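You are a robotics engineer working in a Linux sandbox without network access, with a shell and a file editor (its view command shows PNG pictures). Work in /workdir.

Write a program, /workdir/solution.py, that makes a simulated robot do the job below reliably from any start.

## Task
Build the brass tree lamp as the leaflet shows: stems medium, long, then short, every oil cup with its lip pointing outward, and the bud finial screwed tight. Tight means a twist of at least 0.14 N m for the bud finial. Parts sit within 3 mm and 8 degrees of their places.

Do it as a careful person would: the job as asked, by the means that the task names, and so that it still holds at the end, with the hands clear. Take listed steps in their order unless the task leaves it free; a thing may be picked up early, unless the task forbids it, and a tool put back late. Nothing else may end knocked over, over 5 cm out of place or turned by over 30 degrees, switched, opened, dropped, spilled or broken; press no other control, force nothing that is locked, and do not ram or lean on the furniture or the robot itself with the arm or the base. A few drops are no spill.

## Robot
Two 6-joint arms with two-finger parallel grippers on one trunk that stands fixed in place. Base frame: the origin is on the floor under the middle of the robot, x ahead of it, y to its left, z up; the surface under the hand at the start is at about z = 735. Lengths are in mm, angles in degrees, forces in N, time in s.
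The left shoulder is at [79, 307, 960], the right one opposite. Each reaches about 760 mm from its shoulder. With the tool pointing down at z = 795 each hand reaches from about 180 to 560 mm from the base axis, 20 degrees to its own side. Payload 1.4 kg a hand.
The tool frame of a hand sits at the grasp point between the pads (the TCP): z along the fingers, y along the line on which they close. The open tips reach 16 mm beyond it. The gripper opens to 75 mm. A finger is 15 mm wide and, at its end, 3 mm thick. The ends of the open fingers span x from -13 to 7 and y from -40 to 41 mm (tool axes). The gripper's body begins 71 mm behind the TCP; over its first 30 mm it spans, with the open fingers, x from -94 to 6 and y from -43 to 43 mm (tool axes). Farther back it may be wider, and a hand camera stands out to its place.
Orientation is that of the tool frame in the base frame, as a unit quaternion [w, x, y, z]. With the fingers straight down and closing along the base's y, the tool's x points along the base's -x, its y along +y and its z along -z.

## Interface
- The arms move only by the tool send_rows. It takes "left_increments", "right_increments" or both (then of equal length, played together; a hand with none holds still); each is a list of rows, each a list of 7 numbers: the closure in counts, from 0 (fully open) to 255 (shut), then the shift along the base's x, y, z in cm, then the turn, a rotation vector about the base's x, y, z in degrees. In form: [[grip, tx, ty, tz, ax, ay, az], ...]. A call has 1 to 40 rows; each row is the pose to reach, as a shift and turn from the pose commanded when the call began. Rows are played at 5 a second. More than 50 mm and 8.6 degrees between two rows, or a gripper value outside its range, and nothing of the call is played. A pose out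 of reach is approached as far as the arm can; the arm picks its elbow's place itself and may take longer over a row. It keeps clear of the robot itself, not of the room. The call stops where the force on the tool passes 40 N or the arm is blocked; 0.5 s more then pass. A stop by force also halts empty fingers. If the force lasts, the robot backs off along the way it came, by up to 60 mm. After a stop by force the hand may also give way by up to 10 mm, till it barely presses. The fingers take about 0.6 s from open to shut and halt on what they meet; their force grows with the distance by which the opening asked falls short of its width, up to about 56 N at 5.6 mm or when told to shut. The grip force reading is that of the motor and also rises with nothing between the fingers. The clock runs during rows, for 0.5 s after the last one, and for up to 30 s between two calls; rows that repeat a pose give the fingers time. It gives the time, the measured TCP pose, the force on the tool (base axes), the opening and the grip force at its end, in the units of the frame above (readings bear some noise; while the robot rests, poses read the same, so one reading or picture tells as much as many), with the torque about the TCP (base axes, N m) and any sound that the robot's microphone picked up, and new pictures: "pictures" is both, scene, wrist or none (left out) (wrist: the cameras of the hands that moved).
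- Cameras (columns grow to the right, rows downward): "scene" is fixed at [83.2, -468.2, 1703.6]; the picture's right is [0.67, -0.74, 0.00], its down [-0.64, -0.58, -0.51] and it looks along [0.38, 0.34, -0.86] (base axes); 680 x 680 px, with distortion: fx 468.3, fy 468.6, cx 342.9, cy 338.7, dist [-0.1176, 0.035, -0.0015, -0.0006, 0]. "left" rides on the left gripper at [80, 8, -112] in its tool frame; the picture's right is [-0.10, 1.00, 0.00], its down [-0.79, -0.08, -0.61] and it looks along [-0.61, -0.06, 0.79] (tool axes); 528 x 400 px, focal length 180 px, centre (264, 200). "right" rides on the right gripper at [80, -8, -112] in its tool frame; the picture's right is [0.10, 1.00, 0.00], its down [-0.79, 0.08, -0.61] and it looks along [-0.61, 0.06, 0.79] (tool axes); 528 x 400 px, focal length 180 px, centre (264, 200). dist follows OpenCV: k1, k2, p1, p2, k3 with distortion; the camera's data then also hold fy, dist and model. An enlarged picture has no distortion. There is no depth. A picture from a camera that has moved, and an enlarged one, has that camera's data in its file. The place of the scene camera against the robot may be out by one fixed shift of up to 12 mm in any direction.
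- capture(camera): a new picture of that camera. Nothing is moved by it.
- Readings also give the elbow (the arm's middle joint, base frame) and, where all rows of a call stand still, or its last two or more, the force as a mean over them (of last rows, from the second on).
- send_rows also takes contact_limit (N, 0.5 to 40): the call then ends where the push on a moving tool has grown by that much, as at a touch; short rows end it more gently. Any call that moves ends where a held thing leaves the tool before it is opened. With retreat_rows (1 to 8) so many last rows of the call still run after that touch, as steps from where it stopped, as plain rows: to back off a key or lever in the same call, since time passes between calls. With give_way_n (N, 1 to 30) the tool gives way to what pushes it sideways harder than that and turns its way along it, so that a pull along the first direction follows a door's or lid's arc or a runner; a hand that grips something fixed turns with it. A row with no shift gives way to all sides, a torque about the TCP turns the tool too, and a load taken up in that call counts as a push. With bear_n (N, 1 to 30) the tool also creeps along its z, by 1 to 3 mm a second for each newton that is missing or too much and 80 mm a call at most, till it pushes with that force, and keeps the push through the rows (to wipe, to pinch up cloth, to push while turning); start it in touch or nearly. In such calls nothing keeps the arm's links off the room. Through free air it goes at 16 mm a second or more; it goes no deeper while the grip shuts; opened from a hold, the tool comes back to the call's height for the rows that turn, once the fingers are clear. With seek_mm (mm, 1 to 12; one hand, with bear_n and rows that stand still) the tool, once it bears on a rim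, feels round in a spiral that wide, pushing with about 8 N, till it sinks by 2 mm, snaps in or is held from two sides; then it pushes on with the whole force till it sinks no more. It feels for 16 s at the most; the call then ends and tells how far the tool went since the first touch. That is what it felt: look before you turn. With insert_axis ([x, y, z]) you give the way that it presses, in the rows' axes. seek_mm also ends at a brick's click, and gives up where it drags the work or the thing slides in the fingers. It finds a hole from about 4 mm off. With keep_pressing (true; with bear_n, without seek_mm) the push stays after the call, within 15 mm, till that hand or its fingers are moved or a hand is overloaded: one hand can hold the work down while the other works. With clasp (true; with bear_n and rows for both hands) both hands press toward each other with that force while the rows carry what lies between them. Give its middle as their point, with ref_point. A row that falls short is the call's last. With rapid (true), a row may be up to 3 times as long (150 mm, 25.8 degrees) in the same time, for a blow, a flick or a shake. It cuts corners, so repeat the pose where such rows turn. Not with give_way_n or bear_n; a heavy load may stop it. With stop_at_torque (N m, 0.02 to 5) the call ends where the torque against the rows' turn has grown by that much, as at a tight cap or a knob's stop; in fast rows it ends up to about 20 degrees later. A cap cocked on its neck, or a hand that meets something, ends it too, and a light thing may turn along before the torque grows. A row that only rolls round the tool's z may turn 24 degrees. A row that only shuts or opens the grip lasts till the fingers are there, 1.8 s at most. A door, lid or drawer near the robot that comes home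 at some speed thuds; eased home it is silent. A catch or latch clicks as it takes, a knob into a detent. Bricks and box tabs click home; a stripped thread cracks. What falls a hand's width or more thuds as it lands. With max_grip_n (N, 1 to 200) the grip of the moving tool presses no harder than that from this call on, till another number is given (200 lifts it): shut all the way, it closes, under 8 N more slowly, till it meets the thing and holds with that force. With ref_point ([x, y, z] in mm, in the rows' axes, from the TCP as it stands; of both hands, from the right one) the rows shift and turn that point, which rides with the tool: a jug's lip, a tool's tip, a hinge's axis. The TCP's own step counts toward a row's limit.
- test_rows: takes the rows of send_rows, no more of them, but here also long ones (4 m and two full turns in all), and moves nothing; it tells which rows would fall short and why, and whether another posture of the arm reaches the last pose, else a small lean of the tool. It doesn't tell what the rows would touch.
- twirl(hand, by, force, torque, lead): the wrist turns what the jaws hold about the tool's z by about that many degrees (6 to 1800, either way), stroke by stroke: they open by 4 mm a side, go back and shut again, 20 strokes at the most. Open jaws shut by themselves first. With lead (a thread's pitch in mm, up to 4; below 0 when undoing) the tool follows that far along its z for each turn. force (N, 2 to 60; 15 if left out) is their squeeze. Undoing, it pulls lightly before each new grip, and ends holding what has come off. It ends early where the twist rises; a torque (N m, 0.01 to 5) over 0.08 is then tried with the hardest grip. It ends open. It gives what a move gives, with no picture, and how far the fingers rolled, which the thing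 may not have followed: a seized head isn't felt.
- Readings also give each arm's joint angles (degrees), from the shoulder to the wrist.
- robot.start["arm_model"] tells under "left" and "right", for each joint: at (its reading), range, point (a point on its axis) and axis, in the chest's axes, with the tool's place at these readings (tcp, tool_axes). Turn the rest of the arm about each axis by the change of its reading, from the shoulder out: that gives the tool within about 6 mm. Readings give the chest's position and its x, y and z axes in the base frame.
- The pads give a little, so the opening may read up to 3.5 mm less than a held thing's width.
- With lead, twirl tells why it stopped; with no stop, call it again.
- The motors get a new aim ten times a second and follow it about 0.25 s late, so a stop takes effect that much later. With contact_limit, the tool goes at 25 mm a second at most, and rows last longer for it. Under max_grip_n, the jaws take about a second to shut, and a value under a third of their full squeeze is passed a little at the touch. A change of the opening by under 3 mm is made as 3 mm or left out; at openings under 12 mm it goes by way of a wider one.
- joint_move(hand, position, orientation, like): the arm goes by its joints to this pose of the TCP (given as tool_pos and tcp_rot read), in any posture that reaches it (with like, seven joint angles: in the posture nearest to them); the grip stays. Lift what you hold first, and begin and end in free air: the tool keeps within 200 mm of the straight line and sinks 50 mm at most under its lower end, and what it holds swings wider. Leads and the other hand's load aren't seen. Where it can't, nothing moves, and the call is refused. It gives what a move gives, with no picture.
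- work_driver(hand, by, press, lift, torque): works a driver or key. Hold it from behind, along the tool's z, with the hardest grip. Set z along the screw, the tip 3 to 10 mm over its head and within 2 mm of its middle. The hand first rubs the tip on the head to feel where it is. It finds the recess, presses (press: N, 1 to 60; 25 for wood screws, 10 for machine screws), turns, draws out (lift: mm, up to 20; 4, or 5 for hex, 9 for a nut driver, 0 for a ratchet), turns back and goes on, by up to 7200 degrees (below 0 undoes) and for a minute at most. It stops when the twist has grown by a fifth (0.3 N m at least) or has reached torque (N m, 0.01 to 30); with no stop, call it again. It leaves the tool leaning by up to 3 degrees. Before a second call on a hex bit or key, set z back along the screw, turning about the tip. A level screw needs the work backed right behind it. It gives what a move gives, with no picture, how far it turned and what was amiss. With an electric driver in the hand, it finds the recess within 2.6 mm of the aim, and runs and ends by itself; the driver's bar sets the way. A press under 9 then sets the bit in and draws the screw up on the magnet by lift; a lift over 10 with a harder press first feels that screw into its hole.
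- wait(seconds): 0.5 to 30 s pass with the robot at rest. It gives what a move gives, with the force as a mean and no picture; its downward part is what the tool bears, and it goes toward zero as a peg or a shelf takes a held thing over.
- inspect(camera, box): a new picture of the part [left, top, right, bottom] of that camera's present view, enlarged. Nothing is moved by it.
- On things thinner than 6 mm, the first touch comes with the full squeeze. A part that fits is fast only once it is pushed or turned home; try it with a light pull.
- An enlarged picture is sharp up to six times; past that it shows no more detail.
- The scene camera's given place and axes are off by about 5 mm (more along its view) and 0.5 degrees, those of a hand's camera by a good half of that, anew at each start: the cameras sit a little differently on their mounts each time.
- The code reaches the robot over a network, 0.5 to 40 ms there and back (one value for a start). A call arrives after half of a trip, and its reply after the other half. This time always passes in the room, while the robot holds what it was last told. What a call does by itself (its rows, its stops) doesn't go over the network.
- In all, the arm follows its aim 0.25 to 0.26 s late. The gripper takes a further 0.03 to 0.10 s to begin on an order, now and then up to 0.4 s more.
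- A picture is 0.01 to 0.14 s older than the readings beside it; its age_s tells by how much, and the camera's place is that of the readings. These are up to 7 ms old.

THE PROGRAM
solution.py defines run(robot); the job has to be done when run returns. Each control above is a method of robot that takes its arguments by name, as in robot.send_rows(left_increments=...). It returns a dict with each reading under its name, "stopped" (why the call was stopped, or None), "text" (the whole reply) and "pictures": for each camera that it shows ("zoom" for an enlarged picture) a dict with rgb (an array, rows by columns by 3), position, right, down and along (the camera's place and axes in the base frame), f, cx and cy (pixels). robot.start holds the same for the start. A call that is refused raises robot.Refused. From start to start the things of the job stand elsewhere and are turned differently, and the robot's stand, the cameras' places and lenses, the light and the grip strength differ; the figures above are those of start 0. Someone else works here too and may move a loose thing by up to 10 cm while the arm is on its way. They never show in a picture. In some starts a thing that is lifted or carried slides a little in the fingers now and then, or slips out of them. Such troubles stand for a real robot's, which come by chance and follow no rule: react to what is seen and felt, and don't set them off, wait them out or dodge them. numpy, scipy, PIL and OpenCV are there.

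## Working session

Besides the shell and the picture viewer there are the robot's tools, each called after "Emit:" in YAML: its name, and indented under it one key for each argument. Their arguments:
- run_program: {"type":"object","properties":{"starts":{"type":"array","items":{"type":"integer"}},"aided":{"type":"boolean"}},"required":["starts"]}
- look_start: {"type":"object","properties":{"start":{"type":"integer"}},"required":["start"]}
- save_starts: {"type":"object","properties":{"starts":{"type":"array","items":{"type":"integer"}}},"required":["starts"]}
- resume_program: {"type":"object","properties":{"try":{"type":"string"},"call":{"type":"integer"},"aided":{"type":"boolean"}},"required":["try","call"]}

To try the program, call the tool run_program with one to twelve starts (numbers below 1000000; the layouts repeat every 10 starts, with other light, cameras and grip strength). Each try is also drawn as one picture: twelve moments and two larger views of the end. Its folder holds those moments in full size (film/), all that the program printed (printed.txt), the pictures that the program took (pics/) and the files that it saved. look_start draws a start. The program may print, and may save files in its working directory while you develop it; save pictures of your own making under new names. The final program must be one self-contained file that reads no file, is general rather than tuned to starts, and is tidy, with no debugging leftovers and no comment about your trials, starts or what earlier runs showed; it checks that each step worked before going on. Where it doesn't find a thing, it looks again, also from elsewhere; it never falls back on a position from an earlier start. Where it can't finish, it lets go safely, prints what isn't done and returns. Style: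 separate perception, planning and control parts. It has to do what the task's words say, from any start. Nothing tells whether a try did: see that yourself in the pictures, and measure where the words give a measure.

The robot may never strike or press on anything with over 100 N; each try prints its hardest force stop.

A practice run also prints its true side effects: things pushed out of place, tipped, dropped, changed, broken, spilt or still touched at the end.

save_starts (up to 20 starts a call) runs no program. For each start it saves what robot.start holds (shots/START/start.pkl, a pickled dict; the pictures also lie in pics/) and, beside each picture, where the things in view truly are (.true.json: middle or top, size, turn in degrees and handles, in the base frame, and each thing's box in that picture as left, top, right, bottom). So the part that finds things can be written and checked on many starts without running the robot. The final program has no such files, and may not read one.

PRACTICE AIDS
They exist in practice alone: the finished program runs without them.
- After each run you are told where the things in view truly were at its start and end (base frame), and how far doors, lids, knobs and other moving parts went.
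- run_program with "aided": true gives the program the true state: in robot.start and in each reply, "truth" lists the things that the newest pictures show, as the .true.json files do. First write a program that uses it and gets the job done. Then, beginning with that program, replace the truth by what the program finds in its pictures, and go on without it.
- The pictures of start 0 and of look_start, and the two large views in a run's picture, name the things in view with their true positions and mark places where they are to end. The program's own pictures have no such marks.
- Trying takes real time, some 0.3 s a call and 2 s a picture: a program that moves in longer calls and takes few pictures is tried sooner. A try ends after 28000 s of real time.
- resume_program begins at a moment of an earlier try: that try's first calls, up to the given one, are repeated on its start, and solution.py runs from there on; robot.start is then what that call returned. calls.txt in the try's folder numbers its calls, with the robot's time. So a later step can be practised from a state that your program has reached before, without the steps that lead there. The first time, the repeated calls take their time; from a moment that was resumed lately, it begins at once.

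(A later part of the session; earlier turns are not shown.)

```bash
cd /workdir; cat dev/src/c_vision.py
```

```text
# ======================================================================================
# Perception: fitting outlines of known shapes to pictures
# ======================================================================================

FIXED = (0.0,) * 6


class Body:
    """Something with an uncertain pose. spread: its doubt in degrees about, and mm along, x, y, z."""

    def __init__(self, pieces, pose, spread=FIXED, colour="brass", kind=None):
        self.pieces, self.pose, self.spread = pieces, pose, spread
        self.colour, self.kind = colour, kind
        self.covariance = None
        self.match = 0.0

    @classmethod
    def of(cls, kind, pose, spread=FIXED):
        return cls(kind.pieces, pose, spread, kind=kind)

    @property
    def middle(self):
        return self.pose[:3, :3] @ self.kind.middle + self.pose[:3, 3]

    @property
    def points(self):
        return apply(self.pose, self.kind.points)


def colour_map(rgb, colour):
    """How much each pixel looks like brass, like a green board or like the dark gripper."""
    r, g, b = np.moveaxis(cv2.GaussianBlur(rgb, (0, 0), 0.7).astype(np.float32), 2, 0)
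    if colour == "green":
        return np.clip((g - (r + b) / 2) / (g + 8) / 0.2, -0.5, 1.5)
    if colour == "dark":
        return np.clip(2.6 - np.log(np.maximum(g, b) + 10) / 2, 0, 1) * 2
    yellow = np.clip(((np.minimum(1.15 * r, g) - b) / (g + 8) - 0.14) / 0.4, 0, 1)
    glare = np.clip((np.minimum(r, g + 10) - 220) / 30, 0, 1)
    return np.maximum(yellow, glare)


class Picture:
    """A pinhole picture. eye: the Body that holds its camera's pose; screens: (pose, Shell) of what may hide things."""

    def __init__(self, rgb, focal, centre, eye, screens=()):
        self.rgb, self.focal, self.centre = rgb, focal, np.asarray(centre, float)
        self.eye = eye
        self.screens = [(invert(pose) @ eye.pose, shell) for pose, shell in screens]
        self.size = np.array(rgb.shape[1::-1])
        self._maps = {}

    def map(self, colour):
        if colour not in self._maps:
            self._maps[colour] = colour_map(self.rgb, colour)
        return self._maps[colour]

    def local(self, points):
        return (points - self.eye.pose[:3, 3]) @ self.eye.pose[:3, :3]

    def project(self, points):
        local = self.local(points)
        return self.centre + self.focal * local[..., :2] / np.maximum(local[..., 2:], 1.0), local[..., 2]

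    def on_plane(self, pixels, z):
        """Where the rays through the pixels meet the level plane at z."""
        pixels = np.asarray(pixels, float)
        rays = np.concatenate([(pixels - self.centre) / self.focal, np.ones_like(pixels[..., :1])], -1)
        rays, origin = rays @ self.eye.pose[:3, :3].T, self.eye.pose[:3, 3]
        return origin + rays * (z - origin[2]) / np.minimum(rays[..., 2:], -1e-3)

    def pixels_per_mm(self, point):
        return self.focal / max(self.local(point)[2], 20.0)

    def shows(self, points):
        pixels, depth = self.project(points)
        seen = (depth > 15) & ((pixels > 3) & (pixels < self.size - 4)).all(-1)
        local = self.local(points)
        for camera, shell in self.screens:
            for solid in shell.solids:
                seen[seen] = ~solid.hides(camera[:3, 3], apply(camera, local[seen]), margin=0.8)
        return seen

    @staticmethod
    def sample(image, pixels):
        grid = pixels.astype(np.float32).reshape(len(pixels), -1, 2)
        return cv2.remap(image, grid, None, cv2.INTER_LINEAR, borderMode=cv2.BORDER_REPLICATE)

    def hulls(self, body):
        """For each convex piece: the points, pixels and depths of its outline's corners."""
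        for piece in body.pieces:
            points = apply(body.pose, piece)
            pixels, depth = self.project(points)
            if depth.min() > 10 and (pixels.max(0) > 0).all() and (pixels.min(0) < self.size).all():
                order = cv2.convexHull(pixels.astype(np.float32), returnPoints=False)[:, 0]
                yield points[order], pixels[order], depth[order]

    def mask(self, bodies):
        mask = np.zeros(self.rgb.shape[:2], np.uint8)
        for body in bodies:
            for _, pixels, _ in self.hulls(body):
                cv2.fillConvexPoly(mask, np.round(pixels * 16).astype(np.int32), 1, shift=4)
        return mask

    def outline(self, body, clutter=None, step=3.0):
        """Points, pixels and outward normals along the visible outline, where it is clear of the clutter mask."""
        rows = [np.zeros((0, 7))]
        mask = np.zeros(self.rgb.shape[:2], np.uint8) if clutter is None else clutter.copy()
        for points, pixels, depth in self.hulls(body):
            cv2.fillConvexPoly(mask, np.round(pixels * 16).astype(np.int32), 1, shift=4)
            sides = np.roll(pixels, -1, 0) - pixels
            lengths = norm(sides) + 1e-9
            ends = np.cumsum(lengths)
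            along = np.arange(step / 2, ends[-1], step)
            i = np.searchsorted(ends, along)
            j = (i + 1) % len(pixels)
            share = 1 - (ends[i] - along) / lengths[i]
            blend = (share * depth[i] / (share * depth[i] + (1 - share) * depth[j]))[:, None]
            rows.append(np.hstack([points[i] * (1 - blend) + points[j] * blend,
                                   pixels[i] + share[:, None] * sides[i],
                                   sides[i][:, ::-1] * [1, -1] / lengths[i, None]]))
        rows = np.vstack(rows)
        rows = rows[((rows[:, 3:5] > 3) & (rows[:, 3:5] < self.size - 4)).all(1)]
        u, v = np.round(rows[:, 3:5] + 2 * rows[:, 5:]).astype(int).T
        rows = rows[mask[v, u] == 0]
        rows = rows[self.shows(rows[:, :3])]
        return rows[:, :3], rows[:, 3:5], rows[:, 5:]

    def edge_offsets(self, colour, pixels, normals, reach):
        """How far along each normal the colour ends, and how clear that edge is (0 to 1)."""
        steps = np.arange(-int(reach) - 2, int(reach) + 3)
        profile = self.sample(self.map(colour), pixels[:, None] + steps[:, None] * normals[:, None])
        drop = profile[:, :-4] - profile[:, 4:]
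        best = np.argmax(drop * (1 - 0.6 * (steps[2:-2] / (reach + 1)) ** 2), 1)
        clarity = np.clip((drop[np.arange(len(best)), best] - 0.12) / 0.3, 0, 1)
        offsets = steps[2:-2][best].astype(float)
        half = 1.5 if self.focal < 250 else 2.5
        for _ in range(2):
            steps = offsets[:, None] + np.linspace(-half, half, 7)
            rgb = self.sample(self.rgb, pixels[:, None] + steps[..., None] * normals[:, None]).astype(np.float32)
            contrast = rgb[:, :1] - rgb[:, -1:]
            inside = (((rgb - rgb[:, -1:]) * contrast).sum(2) / ((contrast ** 2).sum(2) + 1)).clip(0, 1)
            offsets += ((inside.sum(1) - 0.5) / 6 - 0.5) * 2 * half
        return offsets, clarity


def edge_equations(picture, body, clutter, reach):
    """Measured edge offsets of a body, with their rates of change under twists of body and camera."""
    points, pixels, normals = picture.outline(body, clutter)
    if len(points) == 0:
        return None
    offsets, clarity = picture.edge_offsets(body.colour, pixels, normals, reach)
    rate = np.c_[picture.focal * normals, -((pixels - picture.centre) * normals).sum(1)]
    rate = rate / picture.local(points)[:, 2:] @ picture.eye.pose[:3, :3].T
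    rates = [np.c_[np.radians(np.cross(points - item.pose[:3, 3], rate)), rate] for item in (body, picture.eye)]
    return offsets, clarity, rates[0], -rates[1]


def fit(pictures, bodies, reaches, clutter=()):
    """Moves the bodies and cameras, within their spreads, till the outlines lie on the edges.

    reaches: how far to look for edges in each round, in pixels. Each body's match becomes
    the share of its visible outline that then lies on an edge.
    """
    items = list(dict.fromkeys([*bodies, *(picture.eye for picture in pictures)]))
    slots = {item: slice(6 * i, 6 * i + 6) for i, item in enumerate(items)}
    priors = [item.pose for item in items]
    stiffness = np.maximum(np.concatenate([item.spread for item in items]), 1e-3) ** -2.0
    still = {picture: picture.mask(clutter) for picture in pictures}
    for body in bodies:
        body.match = 0.0
    for reach in reaches:
        blocks = []
        for picture, (index, body) in itertools.product(pictures, enumerate(bodies)):
            others = [other for other in bodies if other is not body and other.colour == "brass"]
            found = edge_equations(picture, body, still[picture] | picture.mask(others), reach)
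            if found is not None:
                rates = np.zeros((len(found[0]), len(stiffness)))
                rates[:, slots[body]], rates[:, slots[picture.eye]] = found[2:]
                blocks.append((found[0], found[1], rates, np.full(len(rates), index)))
        if not blocks:
            return
        offsets, clarity, rates, owners = (np.concatenate(column) for column in zip(*blocks))
        drift = np.concatenate([twist_between(prior, item.pose) for prior, item in zip(priors, items)])
        scale, change = max(0.7, reach / 4), np.zeros(len(stiffness))
        for _ in range(5):
            weights = clarity / (scale ** 2 + (offsets - rates @ change) ** 2) / 4
            information = rates.T @ (rates * weights[:, None]) + np.diag(stiffness)
            change = np.linalg.solve(information, rates.T @ (weights * offsets) - stiffness * drift)
        for item in items:
            item.pose = nudge(item.pose, change[slots[item]])
    on_edge = (clarity > 0.3) * np.clip(2.2 - np.abs(offsets - rates @ change), 0, 1)
    covariance = np.linalg.inv(information)
    for item in items:
        item.covariance = covariance[slots[item], slots[item]]
    for index, body in enumerate(bodies):
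        body.match = on_edge[owners == index].sum() / (np.sum(owners == index) + 5)


def image_shift(picture, body, radius, clutter=()):
    """The shift across the view, up to radius mm, that best lays the body's outline on the picture's edges."""
    points, pixels, normals = picture.outline(body, picture.mask(clutter))
    if len(points) < 10:
        return np.zeros(3)
    scale = picture.pixels_per_mm(points.mean(0))
    step = max(1.0, radius * scale / 16)
    pixels, normals = pixels[::len(pixels) // 150 + 1], normals[::len(pixels) // 150 + 1]
    image = cv2.GaussianBlur(picture.map(body.colour), (0, 0), step * 0.6)
    shifts = box(np.arange(-16, 17), np.arange(-16, 17), [0])[:, :2] * step
    inner, outer = (picture.sample(image, shifts[:, None] + pixels + side * step * normals) for side in (-1, 1))
    score = (inner - outer).mean(1) * (1 - 0.25 * (norm(shifts) / (radius * scale + 1)) ** 2)
    return picture.eye.pose[:3, :2] @ shifts[np.argmax(score)] / scale


def track(picture, body, radius, clutter=()):
    """Fits one body that is known to within radius mm."""
    body.pose = shift(image_shift(picture, body, radius, clutter)) @ body.pose
    fit([picture], [body], (12, 8, 6, 4, 3, 3), clutter)


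def find_mount(picture, opening):
    """Fits the picture's camera, given in the tool frame, to the fingers that it shows."""
    tips, roots = (Body([apply(finger, piece) for finger in finger_poses(opening) for piece in pieces],
                        np.eye(4), colour="dark") for pieces in (FINGER_PIECES[:2], FINGER_PIECES[2:]))
    picture.eye.pose = shift(-image_shift(picture, tips, 9.0, [roots])) @ picture.eye.pose
    fit([picture], [tips], (12, 8, 6, 4, 3, 3), [roots])
    return tips.match


def board_body(size, pose, spread=FIXED):
    return Body([box((-size[0] / 2, size[0] / 2), (-size[1] / 2, size[1] / 2), [0])], pose, spread, "green")


def find_board(picture, size, near_y):
    """Looks for a green board of that size in the table's half round near_y; gives its rough pose."""
    cell = 4.0
    xs, ys = np.arange(150, 850, cell), np.arange(near_y - 450, near_y + 450, cell)
    ground = box(xs, ys, [BOARD_Z])
    pixels = picture.project(ground)[0].reshape(len(xs), len(ys), 2)
    green = picture.sample(picture.map("green"), pixels)
    seen = picture.shows(ground).reshape(green.shape)
    brass = picture.sample(picture.map("brass"), pixels) > 0.6
    evidence = (np.clip((green - 0.6) * 4, -1, 1) * (seen & ~brass)).astype(np.float32)
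    half = int(max(size) / 2 / cell) + 12
    offsets = box(np.arange(-half, half + 1), np.arange(-half, half + 1), [0]) * cell
    evidence = cv2.copyMakeBorder(evidence, half, half, half, half, cv2.BORDER_CONSTANT, value=0)
    best = (-np.inf,)
    for yaw in np.arange(-21, 22, 3.0):
        outside = (np.abs(apply(turn("z", -yaw), offsets)[:, :2]) - np.divide(size, 2)).max(1)
        template = np.select([outside < 0, outside < 25], [1, -1], 0).reshape(2 * half + 1, -1)
        _, score, _, (j, i) = cv2.minMaxLoc(cv2.matchTemplate(evidence, template.astype(np.float32), cv2.TM_CCORR))
        best = max(best, (score * cell ** 2 / np.prod(size), xs[i], ys[j], yaw))
    score, x, y, yaw = best
    return shift(x, y, BOARD_Z) @ turn("z", yaw) if score > 0.35 else None


def board_shift(picture, body, radius):
    """The level shift, up to radius mm, that best lays the lowest ring of a round body on brass."""
    steps = np.arange(-radius, radius + 1, 5.0)
    shifts, size = box(steps, steps, [0]), body.kind.corners[:, 0].max()
    inner, outer = (picture.sample(picture.map("brass"), picture.project(
        shifts[:, None] + apply(body.pose, ring(size + gap, 5, 24)))[0]).mean(1) for gap in (-8, 8))
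    return shifts[np.argmax(inner - outer)]


def resting_attitudes(kind):
    """All the attitudes in which to look for a part of this kind."""
    for tilt in kind.tilts:
        span = 180 if kind.reversible else 360
        for azimuth in np.arange(0, span, 22.5) if tilt else [0]:
            step = 45 if tilt else 10 if kind.reach else 20
            for roll in np.arange(0, 360 / kind.folds, step) if kind.folds else [0]:
                yield turn("z", azimuth) @ turn("y", tilt) @ turn("z", roll)


def resting_spread(pose):
    return (0.3, 0.3, 10, 8, 8, 2.5) if tilt_of(pose) < 12 else (10, 10, 10, 8, 8, 5)


def blob_guesses(picture, blob, kinds, support):
    """Likely parts in a blob of brass pixels, as (score, Body), the best first."""
    rows, columns = np.nonzero(blob)
    centre = np.array([columns.mean(), rows.mean()])
    spot = picture.on_plane(centre, BOARD_Z + 8)
    scale = picture.pixels_per_mm(spot)
    area, zoom = len(rows) / scale ** 2, min(1.0, 0.9 / scale)
    guesses = []
    for kind in kinds:
        if area < (1400 if kind.reach else 300):
            continue
        half = int((kind.radius * 1.4 + 8) * scale * zoom)
        slack = int(max(np.ptp(columns), np.ptp(rows)) * zoom / 2)
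        corner = centre * zoom - half - slack
        brass = cv2.warpAffine(blob.astype(np.float32), np.c_[np.eye(2) * zoom, -corner], (2 * (half + slack),) * 2)
        canvas = Picture(np.zeros((2 * half, 2 * half), np.uint8), picture.focal * zoom,
                         (picture.centre - centre) * zoom + half, picture.eye)
        rim = np.ones((2 * int(4 * scale * zoom) + 1,) * 2, np.uint8)
        for attitude in resting_attitudes(kind):
            middle = attitude[:3, :3] @ kind.middle
            height = support(spot) + middle[2] - (kind.corners @ attitude[2, :3]).min()
            body = Body.of(kind, shift(picture.on_plane(centre, height) - middle) @ attitude, resting_spread(attitude))
            mask = canvas.mask([body])
            inside, around = (cv2.matchTemplate(brass, template.astype(np.float32), cv2.TM_CCORR)
                              for template in (mask, cv2.dilate(mask, rim) - mask))
            _, score, _, place = cv2.minMaxLoc(inside / (mask.sum() + around + 1))
            pixel = centre + (np.array(place) - slack) / zoom
            body.pose = shift(picture.on_plane(pixel, height) - middle) @ attitude
            guesses.append((score, body))
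    return sorted(guesses, key=lambda guess: -guess[0])


def brass_share(pictures, body):
    """The share of the body's visible bulk that looks like brass."""
    inner = body.middle + (body.points - body.middle) * (1.0 if body.kind.reach else 0.7)
    values = []
    for picture in pictures:
        points = inner[picture.shows(inner)]
        if len(points):
            values.extend(picture.sample(picture.map("brass"), picture.project(points)[0])[:, 0] > 0.4)
    return np.mean(values) if values else 0.0


def explain_blob(pictures, picture, blob, kinds, known, support):
    """The part that best explains a blob in all the pictures, or None."""
    tried = []
    for score, body in blob_guesses(picture, blob, kinds, support):
        alike = sum(other.kind is body.kind and abs(tilt_of(other.pose) - tilt_of(body.pose)) < 25 for other in tried)
        if score < 0.5 or len(tried) >= 10 or (len(tried) >= 4 and max(other.match for other in tried) > 0.85):
            break
        if alike < (1 if tilt_of(body.pose) < 1 and not body.kind.folds else 4 if body.kind is CUP else 2):
            fit(pictures, [body], (10, 7, 5, 4, 3, 2), known)
            body.match *= min(1.0, brass_share(pictures, body) / 0.85)
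            tried.append(body)
    best = max(tried, key=lambda body: body.match, default=None)
    return best if best is not None and best.match > 0.55 else None


def find_parts(pictures, wanted, known, ignored, support, zone):
    """Finds loose parts. wanted: how many of each kind at most; known: brass that is accounted for;
    ignored: Bodies whose pixels do not count; support(point): the height of the surface there;
    zone: the Convex that parts may lie in."""
    found = []
    for picture in pictures:
        brass = ((picture.map("brass") > 0.45) & (picture.mask(ignored) == 0)).astype(np.uint8)
        brass = cv2.morphologyEx(brass, cv2.MORPH_CLOSE, np.ones((5, 5), np.uint8))
        for _ in range(4):
            explained = cv2.dilate(picture.mask(known + found), np.ones((9, 9), np.uint8))
            left = cv2.morphologyEx(brass & (1 - explained), cv2.MORPH_OPEN, np.ones((3, 3), np.uint8))
            count, labels, stats, centres = cv2.connectedComponentsWithStats(left)
            news = []
            for label in range(1, count):
                spot = picture.on_plane(centres[label], BOARD_Z + 8)
                area = stats[label, cv2.CC_STAT_AREA] / picture.pixels_per_mm(spot) ** 2
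                if zone.distance(spot) < 0 and 300 < area < 25000:
                    kinds = [kind for kind, number in wanted.items() if number > 0]
                    body = explain_blob(pictures, picture, labels == label, kinds, known + found, support)
                    if body is None or any(norm(body.middle - other.middle) < 18 for other in found + news):
                        brass[labels == label] = 0
                    else:
                        news.append(body)
            found += news
            if not news:
                break
    found.sort(key=lambda body: -body.match)
    return [body for kind, number in wanted.items() for body in [b for b in found if b.kind is kind][:number]]
```

```bash
cd /workdir; cat dev/src/d_planning.py
```

```text
# ======================================================================================
# Planning: the work place, grasps, moves, views and paths
# ======================================================================================

CLEAR_ENOUGH = 14.0
HOVER_Z = 850.0
STOP_COST = 7.0
GRIP_POINT = np.array([-1.5, 0.0, 9.5])
AROUND = np.arange(0.0, 360.0, 10.0)
PITCHES = np.arange(-180.0, 180.0, 6.0)


class Obstacles:
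    """What an arm has to stay clear of: convex solids, and clusters of points on smaller things."""

    def __init__(self, solids, clusters):
        self.solids, self.clusters = solids, clusters
        self.centres = (clusters.max(1) + clusters.min(1)) / 2
        self.radii = norm(clusters - self.centres[:, None]).max(1)

    def clearance(self, shells, enough=CLEAR_ENOUGH):
        """The least distance, up to enough, for each of many postures given as (poses, Shell) pairs."""
        least = np.full(len(shells[0][0]), enough)
        for poses, shell in shells:
            live = np.flatnonzero(least > -5)
            middles, radius = apply(poses[live], shell.middle[None])[:, 0], shell.radius + enough
            for solid in self.solids:
                rows = live[solid.distance(middles) < radius]
                least[rows] = np.minimum(least[rows], solid.distance(apply(poses[rows], shell.points)).min(1))
            rows, columns = np.nonzero((cdist(middles, self.centres) < radius + self.radii) & (least[live, None] > -5))
            rows = live[rows]
            local = ((self.centres[columns] - poses[rows, :3, 3])[:, None] @ poses[rows, :3, :3])[:, 0]
            for solid in shell.solids:
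                near = solid.distance(local) - self.radii[columns] < least[rows]
                frames = poses[rows[near]]
                points = (self.clusters[columns[near]] - frames[:, None, :3, 3]) @ frames[:, :3, :3]
                np.minimum.at(least, rows[near], solid.distance(points).min(1))
        return least

    def blocking(self, eyes, target):
        """How many clusters lie on the line of sight from each eye to the target."""
        rays, offsets = eyes - target, self.centres - target
        along = rays / norm(rays)[:, None] @ offsets.T
        across = np.sqrt(np.maximum(norm(offsets) ** 2 - along ** 2, 0))
        return ((along > 35) & (along < norm(rays)[:, None]) & (across < self.radii + 8)).sum(1)


class Scene:
    """What is known of the work place."""

    def __init__(self):
        self.work_board = self.parts_board = self.foot = None
        self.loose, self.fitted = [], []

    @property
    def boards(self):
        return [board for board in (self.work_board, self.parts_board) if board is not None]

    @property
    def lamp(self):
        return [self.foot] + self.fitted if self.foot else []

    @property
    def pegs(self):
        return apply(self.work_board.pose, np.c_[PEGS, np.zeros(len(PEGS))])

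    def edge_distance(self, point):
        """How far the point lies outside the nearest board; negative over one."""
        return min((np.abs(apply(invert(board.pose), point[None])[0]) - board.pieces[0].max(0))[:2].max()
                   for board in self.boards)

    def support(self, point):
        return BOARD_Z if self.edge_distance(point) < 0 else TABLE_Z

    def furniture(self, floor):
        """Solids for the table (filled up to the floor height), the robot's stand and all round the boards."""
        pieces = [box((-500, 1500), (-1500, 1500), (0, floor)), box((-500, 165), (-700, 700), (0, 900))]
        pieces += [box((-100, 140), (y - 55, y + 55), (0, 1010)) for y in (-300, 300)]
        pieces += [apply(board.pose, np.vstack([board.pieces[0], board.pieces[0] - 50 * UP])) for board in self.boards]
        if self.foot is None:
            pieces.append(box((370, 1500), (-1500, 1500), (0, 1000)))
        else:
            behind = box((232, 900), (-1000, 1500), (-100, 300))
            leaflet = np.vstack([box((116, 300), (330, 770), [-15]), box((215, 300), (330, 770), [290])])
            beside = box((-260, 300), (750, 1200), (-100, 100))
            pieces += [apply(self.work_board.pose, piece) for piece in (behind, leaflet, beside)]
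        return [Convex(piece) for piece in pieces]

    def obstacles(self, without=None, floor=TABLE_Z, others=()):
        clusters = [CUP.clusters[:0], *others]
        clusters += [apply(body.pose, body.kind.clusters) for body in self.lamp + self.loose if body is not without]
        if self.work_board is not None:
            clusters += [clustered(np.vstack([ring(3.5, z, 4) for z in (4, 8, 12)])) + peg for peg in self.pegs]
        return Obstacles(self.furniture(floor), np.concatenate(clusters))

    def finished(self):
        """The scene as it would be with the whole lamp built, and the loose parts still where they are."""
        scene = copy.copy(self)
        scene.fitted = [Body.of(kind, self.seat(kind)) for kind in STACK]
        scene.fitted += [Body.of(CUP, socket) for crown in scene.fitted for socket in sockets_of(crown)]
        return scene

    def seat(self, kind):
        """Where a part of the stack belongs on the rod."""
        height = COLLAR_HEIGHT + sum(below.height for below in STACK[:STACK.index(kind)])
        return self.foot.pose @ shift(0, 0, height) @ turn("z", CROWN_YAW.get(kind, 0.0))


def sockets_of(crown):
    """The poses of a crown's cups, each with its lip outward."""
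    count = crown.kind.folds if crown.kind.reach else 0
    return [crown.pose @ turn("z", 360.0 * k / count) @ shift(crown.kind.reach, 0, SOCKET_FLOOR) for k in range(count)]


class Grasps:
    """All the grasps of one kind of part, as a table of tool poses in the part's frame.

    Rows go round the part's axis. Columns pitch the hand against that axis; the last two take the part by its ends.
    """

    def __init__(self, kind):
        self.kind = kind
        across = shift(0, 0, kind.grip_height) @ tool_attitude(0.0, PITCHES)
        by_ends = shift(kind.middle) @ tool_attitude(0.0, 90.0) @ turn("z", [90.0, -90.0])
        self.poses = turn("z", AROUND)[:, None] @ np.concatenate([across, by_ends]) @ shift(-GRIP_POINT)
        self.widths = np.tile(np.r_[[kind.grip_width] * len(PITCHES), kind.height, kind.height], (len(AROUND), 1))
        self.openings = np.minimum(self.widths + 15, MAX_OPENING)
        extras = Obstacles([], kind.extra_clusters)
        room = np.min([extras.clearance(hand_shells(self.poses.reshape(-1, 4, 4), openings.ravel()))
                       for openings in (self.openings, self.widths)], 0)
        self.costs = crowding_cost(room).reshape(self.widths.shape) / 2
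        self.costs[:, -2:] += 4 if 90 in kind.tilts else np.inf

    def merged(self, costs):
        """Each grasp's least cost among those that the part's symmetry makes equal to it."""
        if self.kind.reversible:
            across = np.roll(costs[:, :-2], len(PITCHES) // 2, 1)
            costs = np.minimum(costs, np.hstack([across, costs[:, :-3:-1]]))
        folds = self.kind.folds or len(AROUND)
        return np.tile(costs.reshape(folds, -1, costs.shape[1]).min(0), (folds, 1))


def crowding_cost(clearance, least=2.0):
    return np.where(clearance > least, 30 / np.maximum(clearance, least) - 30 / CLEAR_ENOUGH, np.inf)


@functools.cache
def grasps_of(kind):
    return Grasps(kind)


def tool_costs(model, obstacles, tools, openings, heights, least_room=2.0):
    """How awkward each tool pose is, the way up to each of the heights (of the grip point) included."""
    grip_z = apply(tools, GRIP_POINT[None])[:, 0, 2]
    joints = np.array([model.joints_for(shift(0.0, 0.0, np.maximum(z - grip_z, 0)) @ tools) for z in (0, *heights)])
    leeway = model.leeway(joints).min(0)
    room = np.where(leeway > least_room, CLEAR_ENOUGH, 0.0)
    for level in joints:
        live = room > least_room
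        room[live] = np.minimum(room[live], obstacles.clearance(model.shells(level[live], openings[live])))
    posture = np.nan_to_num((joints[0, :, 4] / 60) ** 2 + (joints[0, :, 5] / 120) ** 2)
    return crowding_cost(room, least_room) + 12 / np.clip(leeway, 0.5, 15) + posture + 8 * np.abs(tools[:, 2, 1])


def grasp_costs(model, obstacles, kind, pose, heights=(HOVER_Z,)):
    """The table of costs for holding a part at that pose with each of its grasps."""
    grasps = grasps_of(kind)
    tools = pose @ grasps.poses
    live = np.isfinite(grasps.costs).any(0) & (np.abs(tools[..., 2, 1]) < 0.55) & (tools[..., 2, 2] < 0.1)
    costs = np.full(live.shape, np.inf)
    costs[live] = tool_costs(model, obstacles, tools[live], grasps.openings[live], heights)
    return costs


class Move:
    """One arm takes the part with a grasp, and carries it to a stop on the way or, with none, to its goal."""

    def __init__(self, arm, kind, index, cost, stop):
        grasps = grasps_of(kind)
        self.arm, self.cost, self.stop = arm, cost, stop
        self.grasp, self.width, self.opening = grasps.poses[index], grasps.widths[index], grasps.openings[index]


def free_spots(scene, obstacles, kind, arms, margin):
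    """Places, well apart, with level room for a part; those handy for all the arms come first."""
    spots = box(np.arange(280, 560, 12.0), np.arange(-700, 300, 12.0), [BOARD_Z])
    room = (cdist(spots[:, :2], obstacles.centres[:, :2]) - obstacles.radii / 2).min(1) - kind.radius
    reach = cdist(spots[:, :2], [arm.model.shoulder[:2, 3] for arm in arms])
    awkward = (((reach - 390) / 90) ** 2).max(1) - np.minimum(room, 90) / 25
    chosen = []
    for index in np.argsort(awkward):
        spot, edge = spots[index], scene.edge_distance(spots[index])
        level = edge < -margin or edge > kind.radius + 8
        if room[index] > 15 and level and all(norm(spot - other) > 70 for other in chosen):
            chosen.append(spot)
            yield np.r_[spot[:2], scene.support(spot)]


def upright_stops(scene, obstacles, part, arms):
    """Stops at which the part stands, as (pose, {arm: table of costs})."""
    kind, merged = part.kind, grasps_of(part.kind).merged
    for spot in itertools.islice(free_spots(scene, obstacles, kind, arms, 20), 3):
        tables = {arm: grasp_costs(arm.model, obstacles, kind, shift(spot)) for arm in arms}
        for row in range(len(AROUND) // kind.folds if kind.folds else 1):
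            yield shift(spot) @ turn("z", AROUND[row]), {arm: merged(np.roll(tables[arm], -row, 0)) for arm in arms}


def lying_stops(scene, obstacles, part, arms):
    """Stops at which the part lies as it does now, but in a better place and direction."""
    kind, merged = part.kind, grasps_of(part.kind).merged
    for spot in itertools.islice(free_spots(scene, obstacles, kind, arms, 40), 1):
        outward = bearing(spot - arms[-1].model.shoulder[:3, 3]) - bearing(part.pose[:3, 2])
        for angle in np.arange(0, 180 if kind.reversible else 360, 45):
            attitude = turn("z", outward + angle) @ make_pose(part.pose[:3, :3], -part.pose[:3, :3] @ kind.middle)
            pose = shift(spot - UP * apply(attitude, kind.corners)[:, 2].min()) @ attitude
            yield pose, {arm: merged(grasp_costs(arm.model, obstacles, kind, pose)) for arm in arms}


def plan_move(scene, part, goal_costs, builder, helper, early=False):
    """The first move of the cheapest chain of moves to a goal at which the builder's grasps cost so much.

    early: the part is to wait at a stop that stays within reach when the lamp is built.
    """
    kind, grasps = part.kind, grasps_of(part.kind)
    arms = [builder] if part.middle[1] < scene.parts_board.pose[1, 3] - 330 else [builder, helper]
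    picks = {arm: grasp_costs(arm.model, scene.obstacles(part), kind, part.pose) + grasps.costs for arm in arms}
    never = np.full(goal_costs.shape, np.inf)
    to_goal = {builder: grasps.merged(goal_costs), helper: never}
    by_stops = {arm: never for arm in arms}
    next_stop = {arm: np.zeros(goal_costs.shape, int) for arm in arms}
    stops, least = [], min(pick.min() for pick in picks.values()) + goal_costs.min()

    def cheapest():
        moves = []
        for arm in arms:
            for ahead in [by_stops[arm]] + ([] if early else [to_goal[arm]]):
                costs = picks[arm] + ahead
                index = np.unravel_index(np.argmin(costs), costs.shape)
                if np.isfinite(costs[index]):
                    stop = stops[next_stop[arm][index]][0] if ahead is by_stops[arm] else None
                    moves.append(Move(arm, kind, index, costs[index], stop))
        return min(moves, key=lambda move: move.cost, default=None)

    for more_stops in (upright_stops, lying_stops)[:2 if tilt_of(part.pose) > 30 else 1]:
        move = cheapest()
        if move is not None and move.cost <= least + STOP_COST * (2 if stops else 1):
            break
        stops += more_stops(scene, (scene.finished() if early else scene).obstacles(part), part, arms)
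        for _, (number, (pose, tables)) in itertools.product(range(2), enumerate(stops)):
            rest = min((tables[arm] + grasps.costs + np.minimum(to_goal[arm], by_stops[arm])).min() for arm in arms)
            for arm in arms:
                costs = tables[arm] + rest + STOP_COST * (1 if tilt_of(pose) < 1 else 1.5)
                next_stop[arm][costs < by_stops[arm]] = number
                by_stops[arm] = np.minimum(by_stops[arm], costs)
    return cheapest()


def best_placing(model, obstacles, poses, in_hand, opening, heights):
    """Of several poses for a held part, the one that the arm reaches best; None if it reaches none."""
    tools = poses @ invert(in_hand)
    costs = tool_costs(model, obstacles, tools, np.full(len(tools), opening), heights, least_room=0.5)
    return poses[np.argmin(costs)] if np.isfinite(costs.min()) else None


def plan_view(model, obstacles, joints, target, azimuth, pitch, distance, roll=None):
    """Joints that show the target in the camera's free field, seen as nearly as may be from that way and distance."""
    grid = np.array(list(itertools.product((0, 15, -15, 30, -30, 50, -50, 75, -75), (0, 10, -10, 20, -20, 35),
                                           (1, 0.8, 1.25, 1.6), (0, 30, -30, 60, -60, 90, -90), (10, 22))))
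    side, rise, stretch, spin, aim = grid.T
    rays = tool_attitude(azimuth + side, pitch + rise)
    tools = (shift(target) @ rays @ shift(0.0, 0.0, -distance * stretch) @ turn("z", spin + (roll or 0))
             @ turn("y", aim) @ shift(-model.mount[:3, 3]))
    options = model.joints_for(tools)
    costs = ((side / 25) ** 2 + (rise / 14) ** 2 + (np.log(stretch) / 0.3) ** 2
             + (spin / (80 if roll is None else 25)) ** 2 + np.nan_to_num(np.abs(options - joints).max(1)) / 100)
    ranked = [i for i in np.argsort(costs) if model.leeway(options[i]) > 4]
    for batch in np.array_split(ranked, len(ranked) // 100 + 1):
        if len(batch):
            room = obstacles.clearance(model.shells(options[batch], MAX_OPENING))
            total = costs[batch] + obstacles.blocking(model.camera(options[batch])[:, :3, 3], target) / 2
            if room.max() >= CLEAR_ENOUGH:
                return options[batch[np.argmin(np.where(room >= CLEAR_ENOUGH, total, np.inf))]]
    return None


def straight_path(model, start, end, step=5.0):
    """Joints along the straight way between two tool poses."""
    twist = twist_between(start, end)
    shares = np.linspace(0, 1, int(max(norm(twist[3:]), 4 * norm(twist[:3])) / step) + 2)
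    return model.joints_for(np.array([nudge(start, twist * share) for share in shares]))


def plan_travel(model, obstacles, start, goal, shells, room):
    """A path of joints that keeps that much room, less near its ends; None if there is no way.

    shells(joints) tells the solids of the arm and of what it holds.
    """
    nodes = [start, goal]
    for end in (start, goal):
        tool = model.tool(end)
        nodes += [model.joints_for(shift(way) @ tool)
                  for way in (50 * UP, 110 * UP, 200 * UP, -60 * tool[:3, 2], -130 * tool[:3, 2])]
        nodes += [np.r_[end[0], lean, elbow, wrist, end[4:] * share]
                  for lean, elbow, wrist in ((-10, 85, 55), (-15, 110, 70), (-25, 80, 45)) for share in (1, 0)]
    nodes = nodes[:2] + [node for node in nodes[2:] if model.leeway(node) > 2]
    ends = model.tool(np.array([start, goal]))[:, :3, 3]
    room_at_ends = obstacles.clearance(shells(np.array([start, goal])), room)

    def is_free(a, b):
        joints = np.linspace(a, b, int(np.abs(a - b).max() / 2) + 2)
        wanted = (room_at_ends + cdist(model.tool(joints)[:, :3, 3], ends) * room / 250).min(1)
        return (obstacles.clearance(shells(joints), room) > np.minimum(wanted, room) - 2).all()

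    queue, done = [(0.0, 0.0, [0])], set()
    while queue:
        _, length, route = heapq.heappop(queue)
        last = route[-1]
        if last in done or (last != 0 and not is_free(nodes[route[-2]], nodes[last])):
            continue
        if last == 1:
            return np.array([nodes[i] for i in route])
        done.add(last)
        for i in set(range(len(nodes))) - done:
            longer = length + np.abs(nodes[i] - nodes[last]).max() + 5
            heapq.heappush(queue, (longer + np.abs(nodes[i] - goal).max(), longer, route + [i]))
    return None
```

```bash
cd /workdir; cat dev/src/e_control.py dev/src/f_job.py dev/src/y_debug.py; cat dev/x1.py; cat dev/build.py
```

```text
# ======================================================================================
# Control: one arm with its gripper and camera
# ======================================================================================

ROWS_PER_SECOND = 5


class Setback(Exception):
    """A step did not work out; the job looks again and goes on from what it finds."""


def camera_pose(shot):
    axes = np.array([shot["right"], shot["down"], shot["along"]]).T
    return make_pose(Rotation.from_matrix(axes).as_matrix(), shot["position"])


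class Arm:
    """Plays paths of joints as rows, works the gripper and takes pictures."""

    def __init__(self, robot, side):
        self.robot, self.side, self.reply = robot, side, robot.start
        self.commanded = self.read_pose
        self.read_mount = invert(self.commanded) @ camera_pose(robot.start["pictures"][side])
        shoulder = np.r_[robot.start["arm_model"][side]["point"][0][:2], robot.start["chest position"][2]]
        self.model = ArmModel(shoulder, self.read_mount)
        self.closure, self.squeeze = 0.0, 200.0
        self.held, self.in_hand = None, None

    def reading(self, name):
        return np.asarray(self.reply[f"{self.side}_{name}"], float)

    @property
    def read_pose(self):
        return make_pose(Rotation.from_quat(np.roll(self.reading("tcp_rot"), -1)).as_matrix(), self.reading("tool_pos"))

    @property
    def joints(self):
        return self.model.read_joints(self.read_pose)

    @property
    def aim(self):
        return self.model.read_joints(self.commanded)

    @property
    def tool(self):
        return self.model.tool(self.joints)

    @property
    def opening(self):
        return float(self.reading("gripper_width"))

    def shells(self, joints):
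        shells = self.model.shells(joints, self.opening)
        return shells + [(shells[0][0] @ self.in_hand, self.held.shell)] if self.held else shells

    def play(self, rows_of_joints, **options):
        """Sends one row for each posture; gives why the robot stopped early, or None."""
        poses = self.model.read_pose(np.asarray(rows_of_joints))
        for first in range(0, len(poses), 40):
            twists = twist_between(self.commanded, poses[first:first + 40])
            rows = np.c_[np.full(len(twists), self.closure), twists[:, 3:] / 10, twists[:, :3]]
            self.reply = self.robot.send_rows(**{f"{self.side}_increments": rows.tolist()}, pictures="none",
                                              max_grip_n=self.squeeze, **options)
            self.commanded = poses[first + len(twists) - 1]
            lag = twist_between(self.commanded, self.read_pose)
            if self.reply["stopped"] or norm(lag[3:]) > 12:
                self.commanded = self.read_pose
                return self.reply["stopped"] or "fell short"
        return None

    def follow(self, path, speed=170.0, **options):
        """Moves along a path of joints at that speed (mm/s), easing in and out."""
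        dense = np.vstack([np.linspace(a, b, int(np.abs(a - b).max()) + 2) for a, b in zip(path, path[1:])])
        poses = self.model.read_pose(dense)
        steps = twist_between(poses[:-1], poses[1:])
        turns = np.maximum(norm(steps[:, :3]), np.abs(np.diff(dense, axis=0)).max(1) * 0.8)
        effort = np.r_[0, np.cumsum(np.maximum(norm(steps[:, 3:]) * ROWS_PER_SECOND / speed, turns / 7.8) + 1e-9)]
        count = int(effort[-1]) + 2
        pace = np.minimum(np.minimum(np.arange(count) + 0.5, np.arange(count)[::-1] + 0.5), 1.0)
        marks = np.cumsum(pace) / pace.sum() * effort[-1]
        return self.play(np.stack([np.interp(marks, effort, column) for column in dense.T], 1), **options)

    def slide(self, tool, speed=90.0, **options):
        """Moves the aim of the tool to a pose in a straight line."""
        path = straight_path(self.model, self.model.tool(self.aim), tool)
        if self.model.leeway(path).min() < -1:
            raise Setback("a pose is out of reach")
        return self.follow(path, speed, **options)

    def correct(self, change, speed=40.0, **options):
        """Moves the tool by a change of pose, given in the base frame."""
        return self.slide(change @ self.model.tool(self.aim), speed, **options)

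    def set_opening(self, opening):
        """The fingers go to this opening during the next move."""
        self.closure = float(np.clip(255 * (1 - opening / MAX_OPENING), 0, 255))

    def open(self, opening):
        self.set_opening(opening)
        self.play([self.aim] * 2)
        self.held = self.in_hand = None

    def shut(self, squeeze):
        self.closure, self.squeeze = 255.0, squeeze
        self.play([self.aim] * 3)

    def shoot(self, window=None):
        """A picture of the whole view or of a window in it, as (rgb, focal length, centre, joints)."""
        if window is None:
            shot = self.robot.capture(camera=self.side)["pictures"][self.side]
        else:
            shot = self.robot.inspect(camera=self.side, box=[int(edge) for edge in window])["pictures"]["zoom"]
        joints = self.model.read_joints(camera_pose(shot) @ invert(self.read_mount))
        return np.asarray(shot["rgb"]), shot["f"], (shot["cx"] - 0.5, shot["cy"] - 0.5), joints


# ======================================================================================
# The job: looking, handling and building
# ======================================================================================

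VIEW_SIZE, VIEW_FOCAL = np.array([528, 400]), 180.0
CARRY_SQUEEZE = 25.0
TRAVEL_FLOOR = 800.0


class Workshop:
    """Both arms and the scene: moves the arms through free air and keeps the scene up to date."""

    def __init__(self, robot):
        self.builder, self.helper = Arm(robot, "right"), Arm(robot, "left")
        self.scene = Scene()

    def other(self, arm):
        return self.helper if arm is self.builder else self.builder

    def other_clusters(self, arm):
        other = self.other(arm)
        return [clustered(np.vstack([apply(pose, shell.points) for pose, shell in other.shells(other.joints)]), 60.0)]

    def travel(self, arm, goal):
        """Takes the arm to a posture; the other arm makes way if it has to."""
        for room, parked in ((45.0, False), (30.0, False), (30.0, True), (12.0, True)):
            others = self.other_clusters(arm)
            if parked or Obstacles([], others[0]).clearance(arm.shells(goal[None]), 60.0)[0] < 60:
                self.park(self.other(arm))
                others = self.other_clusters(arm)
            obstacles = self.scene.obstacles(floor=TRAVEL_FLOOR - room / 2, others=others)
            path = plan_travel(arm.model, obstacles, arm.aim, goal, arm.shells, room)
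            if path is not None:
                stopped = arm.follow(path)
                if stopped:
                    raise Setback(f"the {arm.side} arm stopped on its way: {stopped}")
                return
        raise Setback(f"no free way for the {arm.side} arm")

    def park(self, arm):
        goal = np.array([15.0 if arm is self.helper else -25.0, -15, 95, 65, 0, 0])
        if np.abs(arm.aim - goal).max() > 3:
            obstacles = self.scene.obstacles(floor=TRAVEL_FLOOR - 20, others=self.other_clusters(arm))
            for room in (35.0, 12.0):
                path = plan_travel(arm.model, obstacles, arm.aim, goal, arm.shells, room)
                if path is not None:
                    arm.follow(path)
                    return

    def view(self, arm, target, azimuth, pitch, distance, roll=None, beside_other=False):
        """Brings the arm's camera to bear on the target; tells whether it could."""
        obstacles = self.scene.obstacles(floor=TRAVEL_FLOOR + 15, others=self.other_clusters(arm) if beside_other else ())
        goal = plan_view(arm.model, obstacles, arm.aim, target, azimuth, pitch, distance, roll)
        if goal is not None:
            self.travel(arm, goal)
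        return goal is not None

    def picture(self, arm, points=None, spread=FIXED):
        """A picture that frames the points, or of the whole view."""
        window = None
        if points is not None:
            local = apply(invert(arm.model.camera(arm.joints)), points)
            pixels = (VIEW_SIZE / 2 + VIEW_FOCAL * local[:, :2] / np.maximum(local[:, 2:], 20)).clip(0, VIEW_SIZE)
            size = np.round(VIEW_SIZE * np.clip(((np.ptp(pixels, axis=0) + 24) / VIEW_SIZE).max(), 0.25, 0.6))
            corner = np.round((pixels.max(0) + pixels.min(0) - size) / 2).clip(0, VIEW_SIZE - size)
            window = np.r_[corner, corner + size]
        rgb, focal, centre, joints = arm.shoot(window)
        other = self.other(arm)
        screens = [item for item in hand_shells(arm.model.tool(joints), arm.opening) if item[1] is not CAMERA]
        picture = Picture(rgb, focal, centre, Body([], arm.model.camera(joints), spread),
                          screens + other.model.shells(other.joints, other.opening))
        picture.joints = joints
        return picture

    def find_mount(self, arm):
        """Measures where the camera sits against the fingers."""
        rgb, focal, centre, _ = arm.shoot((172, 140, 356, 280))
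        picture = Picture(rgb, focal, centre, Body([], arm.read_mount, (0.2, 0.2, 0.2, 3, 3, 3)))
        match = find_mount(picture, arm.opening)
        return match, picture.eye.pose

    def learn_posture(self, arm, board=None):
        """Measures where the arm's camera truly is, against the boards and the foot, and refines its model.

        board: one that is to be searched for first, because the model may still be far out.
        """
        picture = self.picture(arm, spread=(2.5,) * 3 + (15,) * 3 if board else (0.6,) * 3 + (4,) * 3)
        if board:
            found = find_board(picture, 2 * board.pieces[0].max(0)[:2], board.pose[1, 3])
            if found is None:
                return False
            picture.eye.pose = board.pose @ invert(found) @ picture.eye.pose
        scene = self.scene
        marks = scene.boards + scene.lamp[:1]
        fit([picture], marks, (10, 8, 6, 4, 3, 2, 2) if board else (4, 3, 2, 2), scene.fitted + scene.loose)
        good = max(mark.match for mark in marks) > 0.55
        if good:
            arm.model.learn(picture.joints, picture.eye.pose, picture.eye.covariance)
        return good

    def measure_board(self, arm, size, near_y, eye_spread):
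        """Finds a board for the first time."""
        for azimuth, pitch in ((0, 25), (25, 30), (-25, 30), (0, 40)):
            target = np.array([480.0, near_y, BOARD_Z])
            if self.view(arm, target, bearing(target - arm.model.shoulder[:3, 3]) + azimuth, pitch, 430):
                picture = self.picture(arm, spread=eye_spread)
                found = find_board(picture, size, near_y)
                if found is not None:
                    board = board_body(size, found, (0, 0, 4, 20, 20, 0))
                    fit([picture], [board], (12, 10, 8, 6, 4, 3, 2, 2))
                    if board.match > 0.5:
                        return board_body(size, board.pose)
        raise Setback("a board is not to be seen")

    def calibrate(self, arm, board):
        """Looks at the board from several sides, to learn how far the arm's readings are out."""
        mounts = []
        for azimuth, pitch, distance, roll in ((0, 25, 430, 0), (-30, 35, 420, 45), (-25, 50, 380, -30),
                                               (0, 55, 400, 0), (30, 50, 380, 30), (35, 30, 420, -45)):
            if self.view(arm, board.pose[:3, 3], azimuth, pitch, distance, roll):
                if max([match for match, _ in mounts], default=0) < 0.85 and len(mounts) < 3:
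                    mounts.append(self.find_mount(arm))
                    arm.model.mount = max(mounts, key=lambda mount: mount[0])[1]
                self.learn_posture(arm, board)
        if len(arm.model.sightings) < 4:
            raise Setback(f"the {arm.side} camera does not see its board well")

    def find_foot(self):
        """Finds the lamp foot on the work board."""
        scene, arm = self.scene, self.builder
        for azimuth in (0, -30, 30):
            if self.view(arm, scene.work_board.pose[:3, 3], azimuth, 35, 400):
                picture = self.picture(arm)
                foot = Body.of(FOOT, scene.work_board.pose @ shift(0, 50, 0), (0, 0, 0, 20, 20, 0))
                foot.pose = shift(board_shift(picture, foot, 110)) @ foot.pose
                fit([picture], [foot], (6, 4, 3))
                picture = self.picture(arm, foot.points)
                fit([picture], [foot], (8, 5, 3, 3))
                if foot.match > 0.55:
                    scene.foot = Body.of(FOOT, foot.pose)
                    return
        raise Setback("the lamp foot is not to be seen")

    def get_bearings(self):
        scene, builder, helper = self.scene, self.builder, self.helper
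        scene.work_board = self.measure_board(builder, WORK_BOARD, builder.model.shoulder[1, 3], (2, 2, 0.5, 5, 5, 12))
        self.calibrate(builder, scene.work_board)
        self.find_foot()
        self.park(helper)
        scene.parts_board = self.measure_board(builder, PARTS_BOARD, scene.work_board.pose[1, 3] + 560, (0.1,) * 6)
        self.calibrate(helper, scene.parts_board)


import pickle, time, os, sys
np.set_printoptions(precision=2, suppress=True, linewidth=170)
NAMES={'medium lamp stem':MEDIUM,'long lamp stem':LONG,'short lamp stem':SHORT,'four-armed crown':LOWER_CROWN,'three-armed crown':UPPER_CROWN,'brass oil cup':CUP,'bud finial':FINIAL,'lamp foot':FOOT}
class D:
    calls=0; t=0; n=0; shots=[]; truth={}; on=False
def log(*a): print('[%d %.0fs c%.0f]'%(D.calls,D.t,time.process_time()),*a,flush=True)
class Spy:
    def __init__(s,robot): s.r=robot; s.start=robot.start; s.Refused=robot.Refused; D.on=True; s.note(robot.start)
    def note(s,r):
        D.t=r.get('time',D.t)
        if r.get('truth'): D.truth=r['truth']
    def __getattr__(s,name):
        def call(**kw):
            r=getattr(s.r,name)(**kw); D.calls+=1; s.note(r)
            if r.get('stopped'): log('STOPPED',r['stopped'])
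            extra=[l for l in r['text'].split('\n') if not l.startswith(('time:','left','right','chest'))]
            if extra and name=='send_rows' and any(extra): log('TEXT',' / '.join(extra)[:300])
            return r
        return call
def overlay(p,bodies,clutter=()):
    im=p.rgb.copy()
    for b in bodies:
        pts,uv,n=p.outline(b,p.mask([*clutter,*[o for o in bodies if o is not b and o.colour=='brass']]))
        if not len(pts): continue
        off,w=p.edge_offsets(b.colour,uv,n,3)
        for (u,v),o,ww in zip(uv,off,w): cv2.circle(im,(int(round(u)),int(round(v))),1 if p.focal>250 else 0,(255,0,255) if abs(o)<1.5 and ww>.3 else (255,0,0),-1)
    return im
def show(tag,p,bodies,clutter=()):
    if not D.on: return
    im=overlay(p,bodies,clutter); cv2.putText(im,'%d %s'%(D.calls,tag),(4,16),0,.5,(255,255,0),1)
    os.makedirs('dbg',exist_ok=True); D.n+=1; cv2.imwrite('dbg/%03d_%d_%s.jpg'%(D.n,D.calls,tag.split()[0]),im[...,::-1],[1,85])
_fit=fit
def fit(pictures,bodies,reaches,clutter=()):
    e0=[p.eye.pose for p in pictures]; _fit(pictures,bodies,reaches,clutter)
    who=sys._getframe(1).f_code.co_name
    if who=='track': who=sys._getframe(2).f_code.co_name
    if who not in('explain_blob',):
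        for p,e in zip(pictures,e0): show(who+' '+' '.join('%.2f'%b.match for b in bodies),p,bodies,clutter)
        if D.on: log('fit',who,np.array([b.match for b in bodies]),*[twist_between(e,p.eye.pose) for p,e in zip(pictures,e0) if max(p.eye.spread)>0])
def run(robot):
    robot=Spy(robot); W=Workshop(robot); truth=robot.start['truth']
    W.get_bearings(); sc=W.scene
    for a in (W.builder,W.helper): log(a.side,a.model.errors,twist_between(a.read_mount,a.model.mount))
    log(sc.work_board.pose[:3,3],bearing(sc.work_board.pose[:3,0]),sc.parts_board.pose[:3,3],bearing(sc.parts_board.pose[:3,0]),sc.foot.pose[:3,3])
    P=[]; T=list(truth)
    for arm,board,views in ((W.helper,sc.parts_board,[(-20,-70,-20),(-20,70,15),(-60,0,0)]),(W.builder,sc.work_board,[(50,110,25),(40,-130,-15),(-40,-80,0),(110,0,-30)])):
        for dx,dy,az in views:
            t=apply(board.pose,np.array([[dx,dy,0.]]))[0]
            if W.view(arm,t,az,25,340):
                W.learn_posture(arm); P.append((arm.side,W.picture(arm,ring(150,0,12)+t))); T+=D.truth
    for a in (W.builder,W.helper): log(a.side,a.model.errors)
    pickle.dump(([(s,p.rgb,p.focal,p.centre,p.joints,p.eye.pose) for s,p in P],[b.pose for b in (sc.work_board,sc.parts_board,sc.foot)],T),open('s.pkl','wb'))
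import glob,sys,os,re
final='--final' in sys.argv
out=''
for f in sorted(glob.glob('/workdir/dev/src/*.py')):
    if final and 'debug' in f: continue
    for l in open(f):
        if final and l.rstrip().endswith('#dbg'): continue
        out+=l
out=out.rstrip()+'\n'
open('/workdir/dev/sol.py','w').write(out)
extra=[a for a in sys.argv[1:] if a.endswith('.py')]
for e in extra: out+='\n'+open(e).read()
open('/workdir/solution.py','w').write(out)
```

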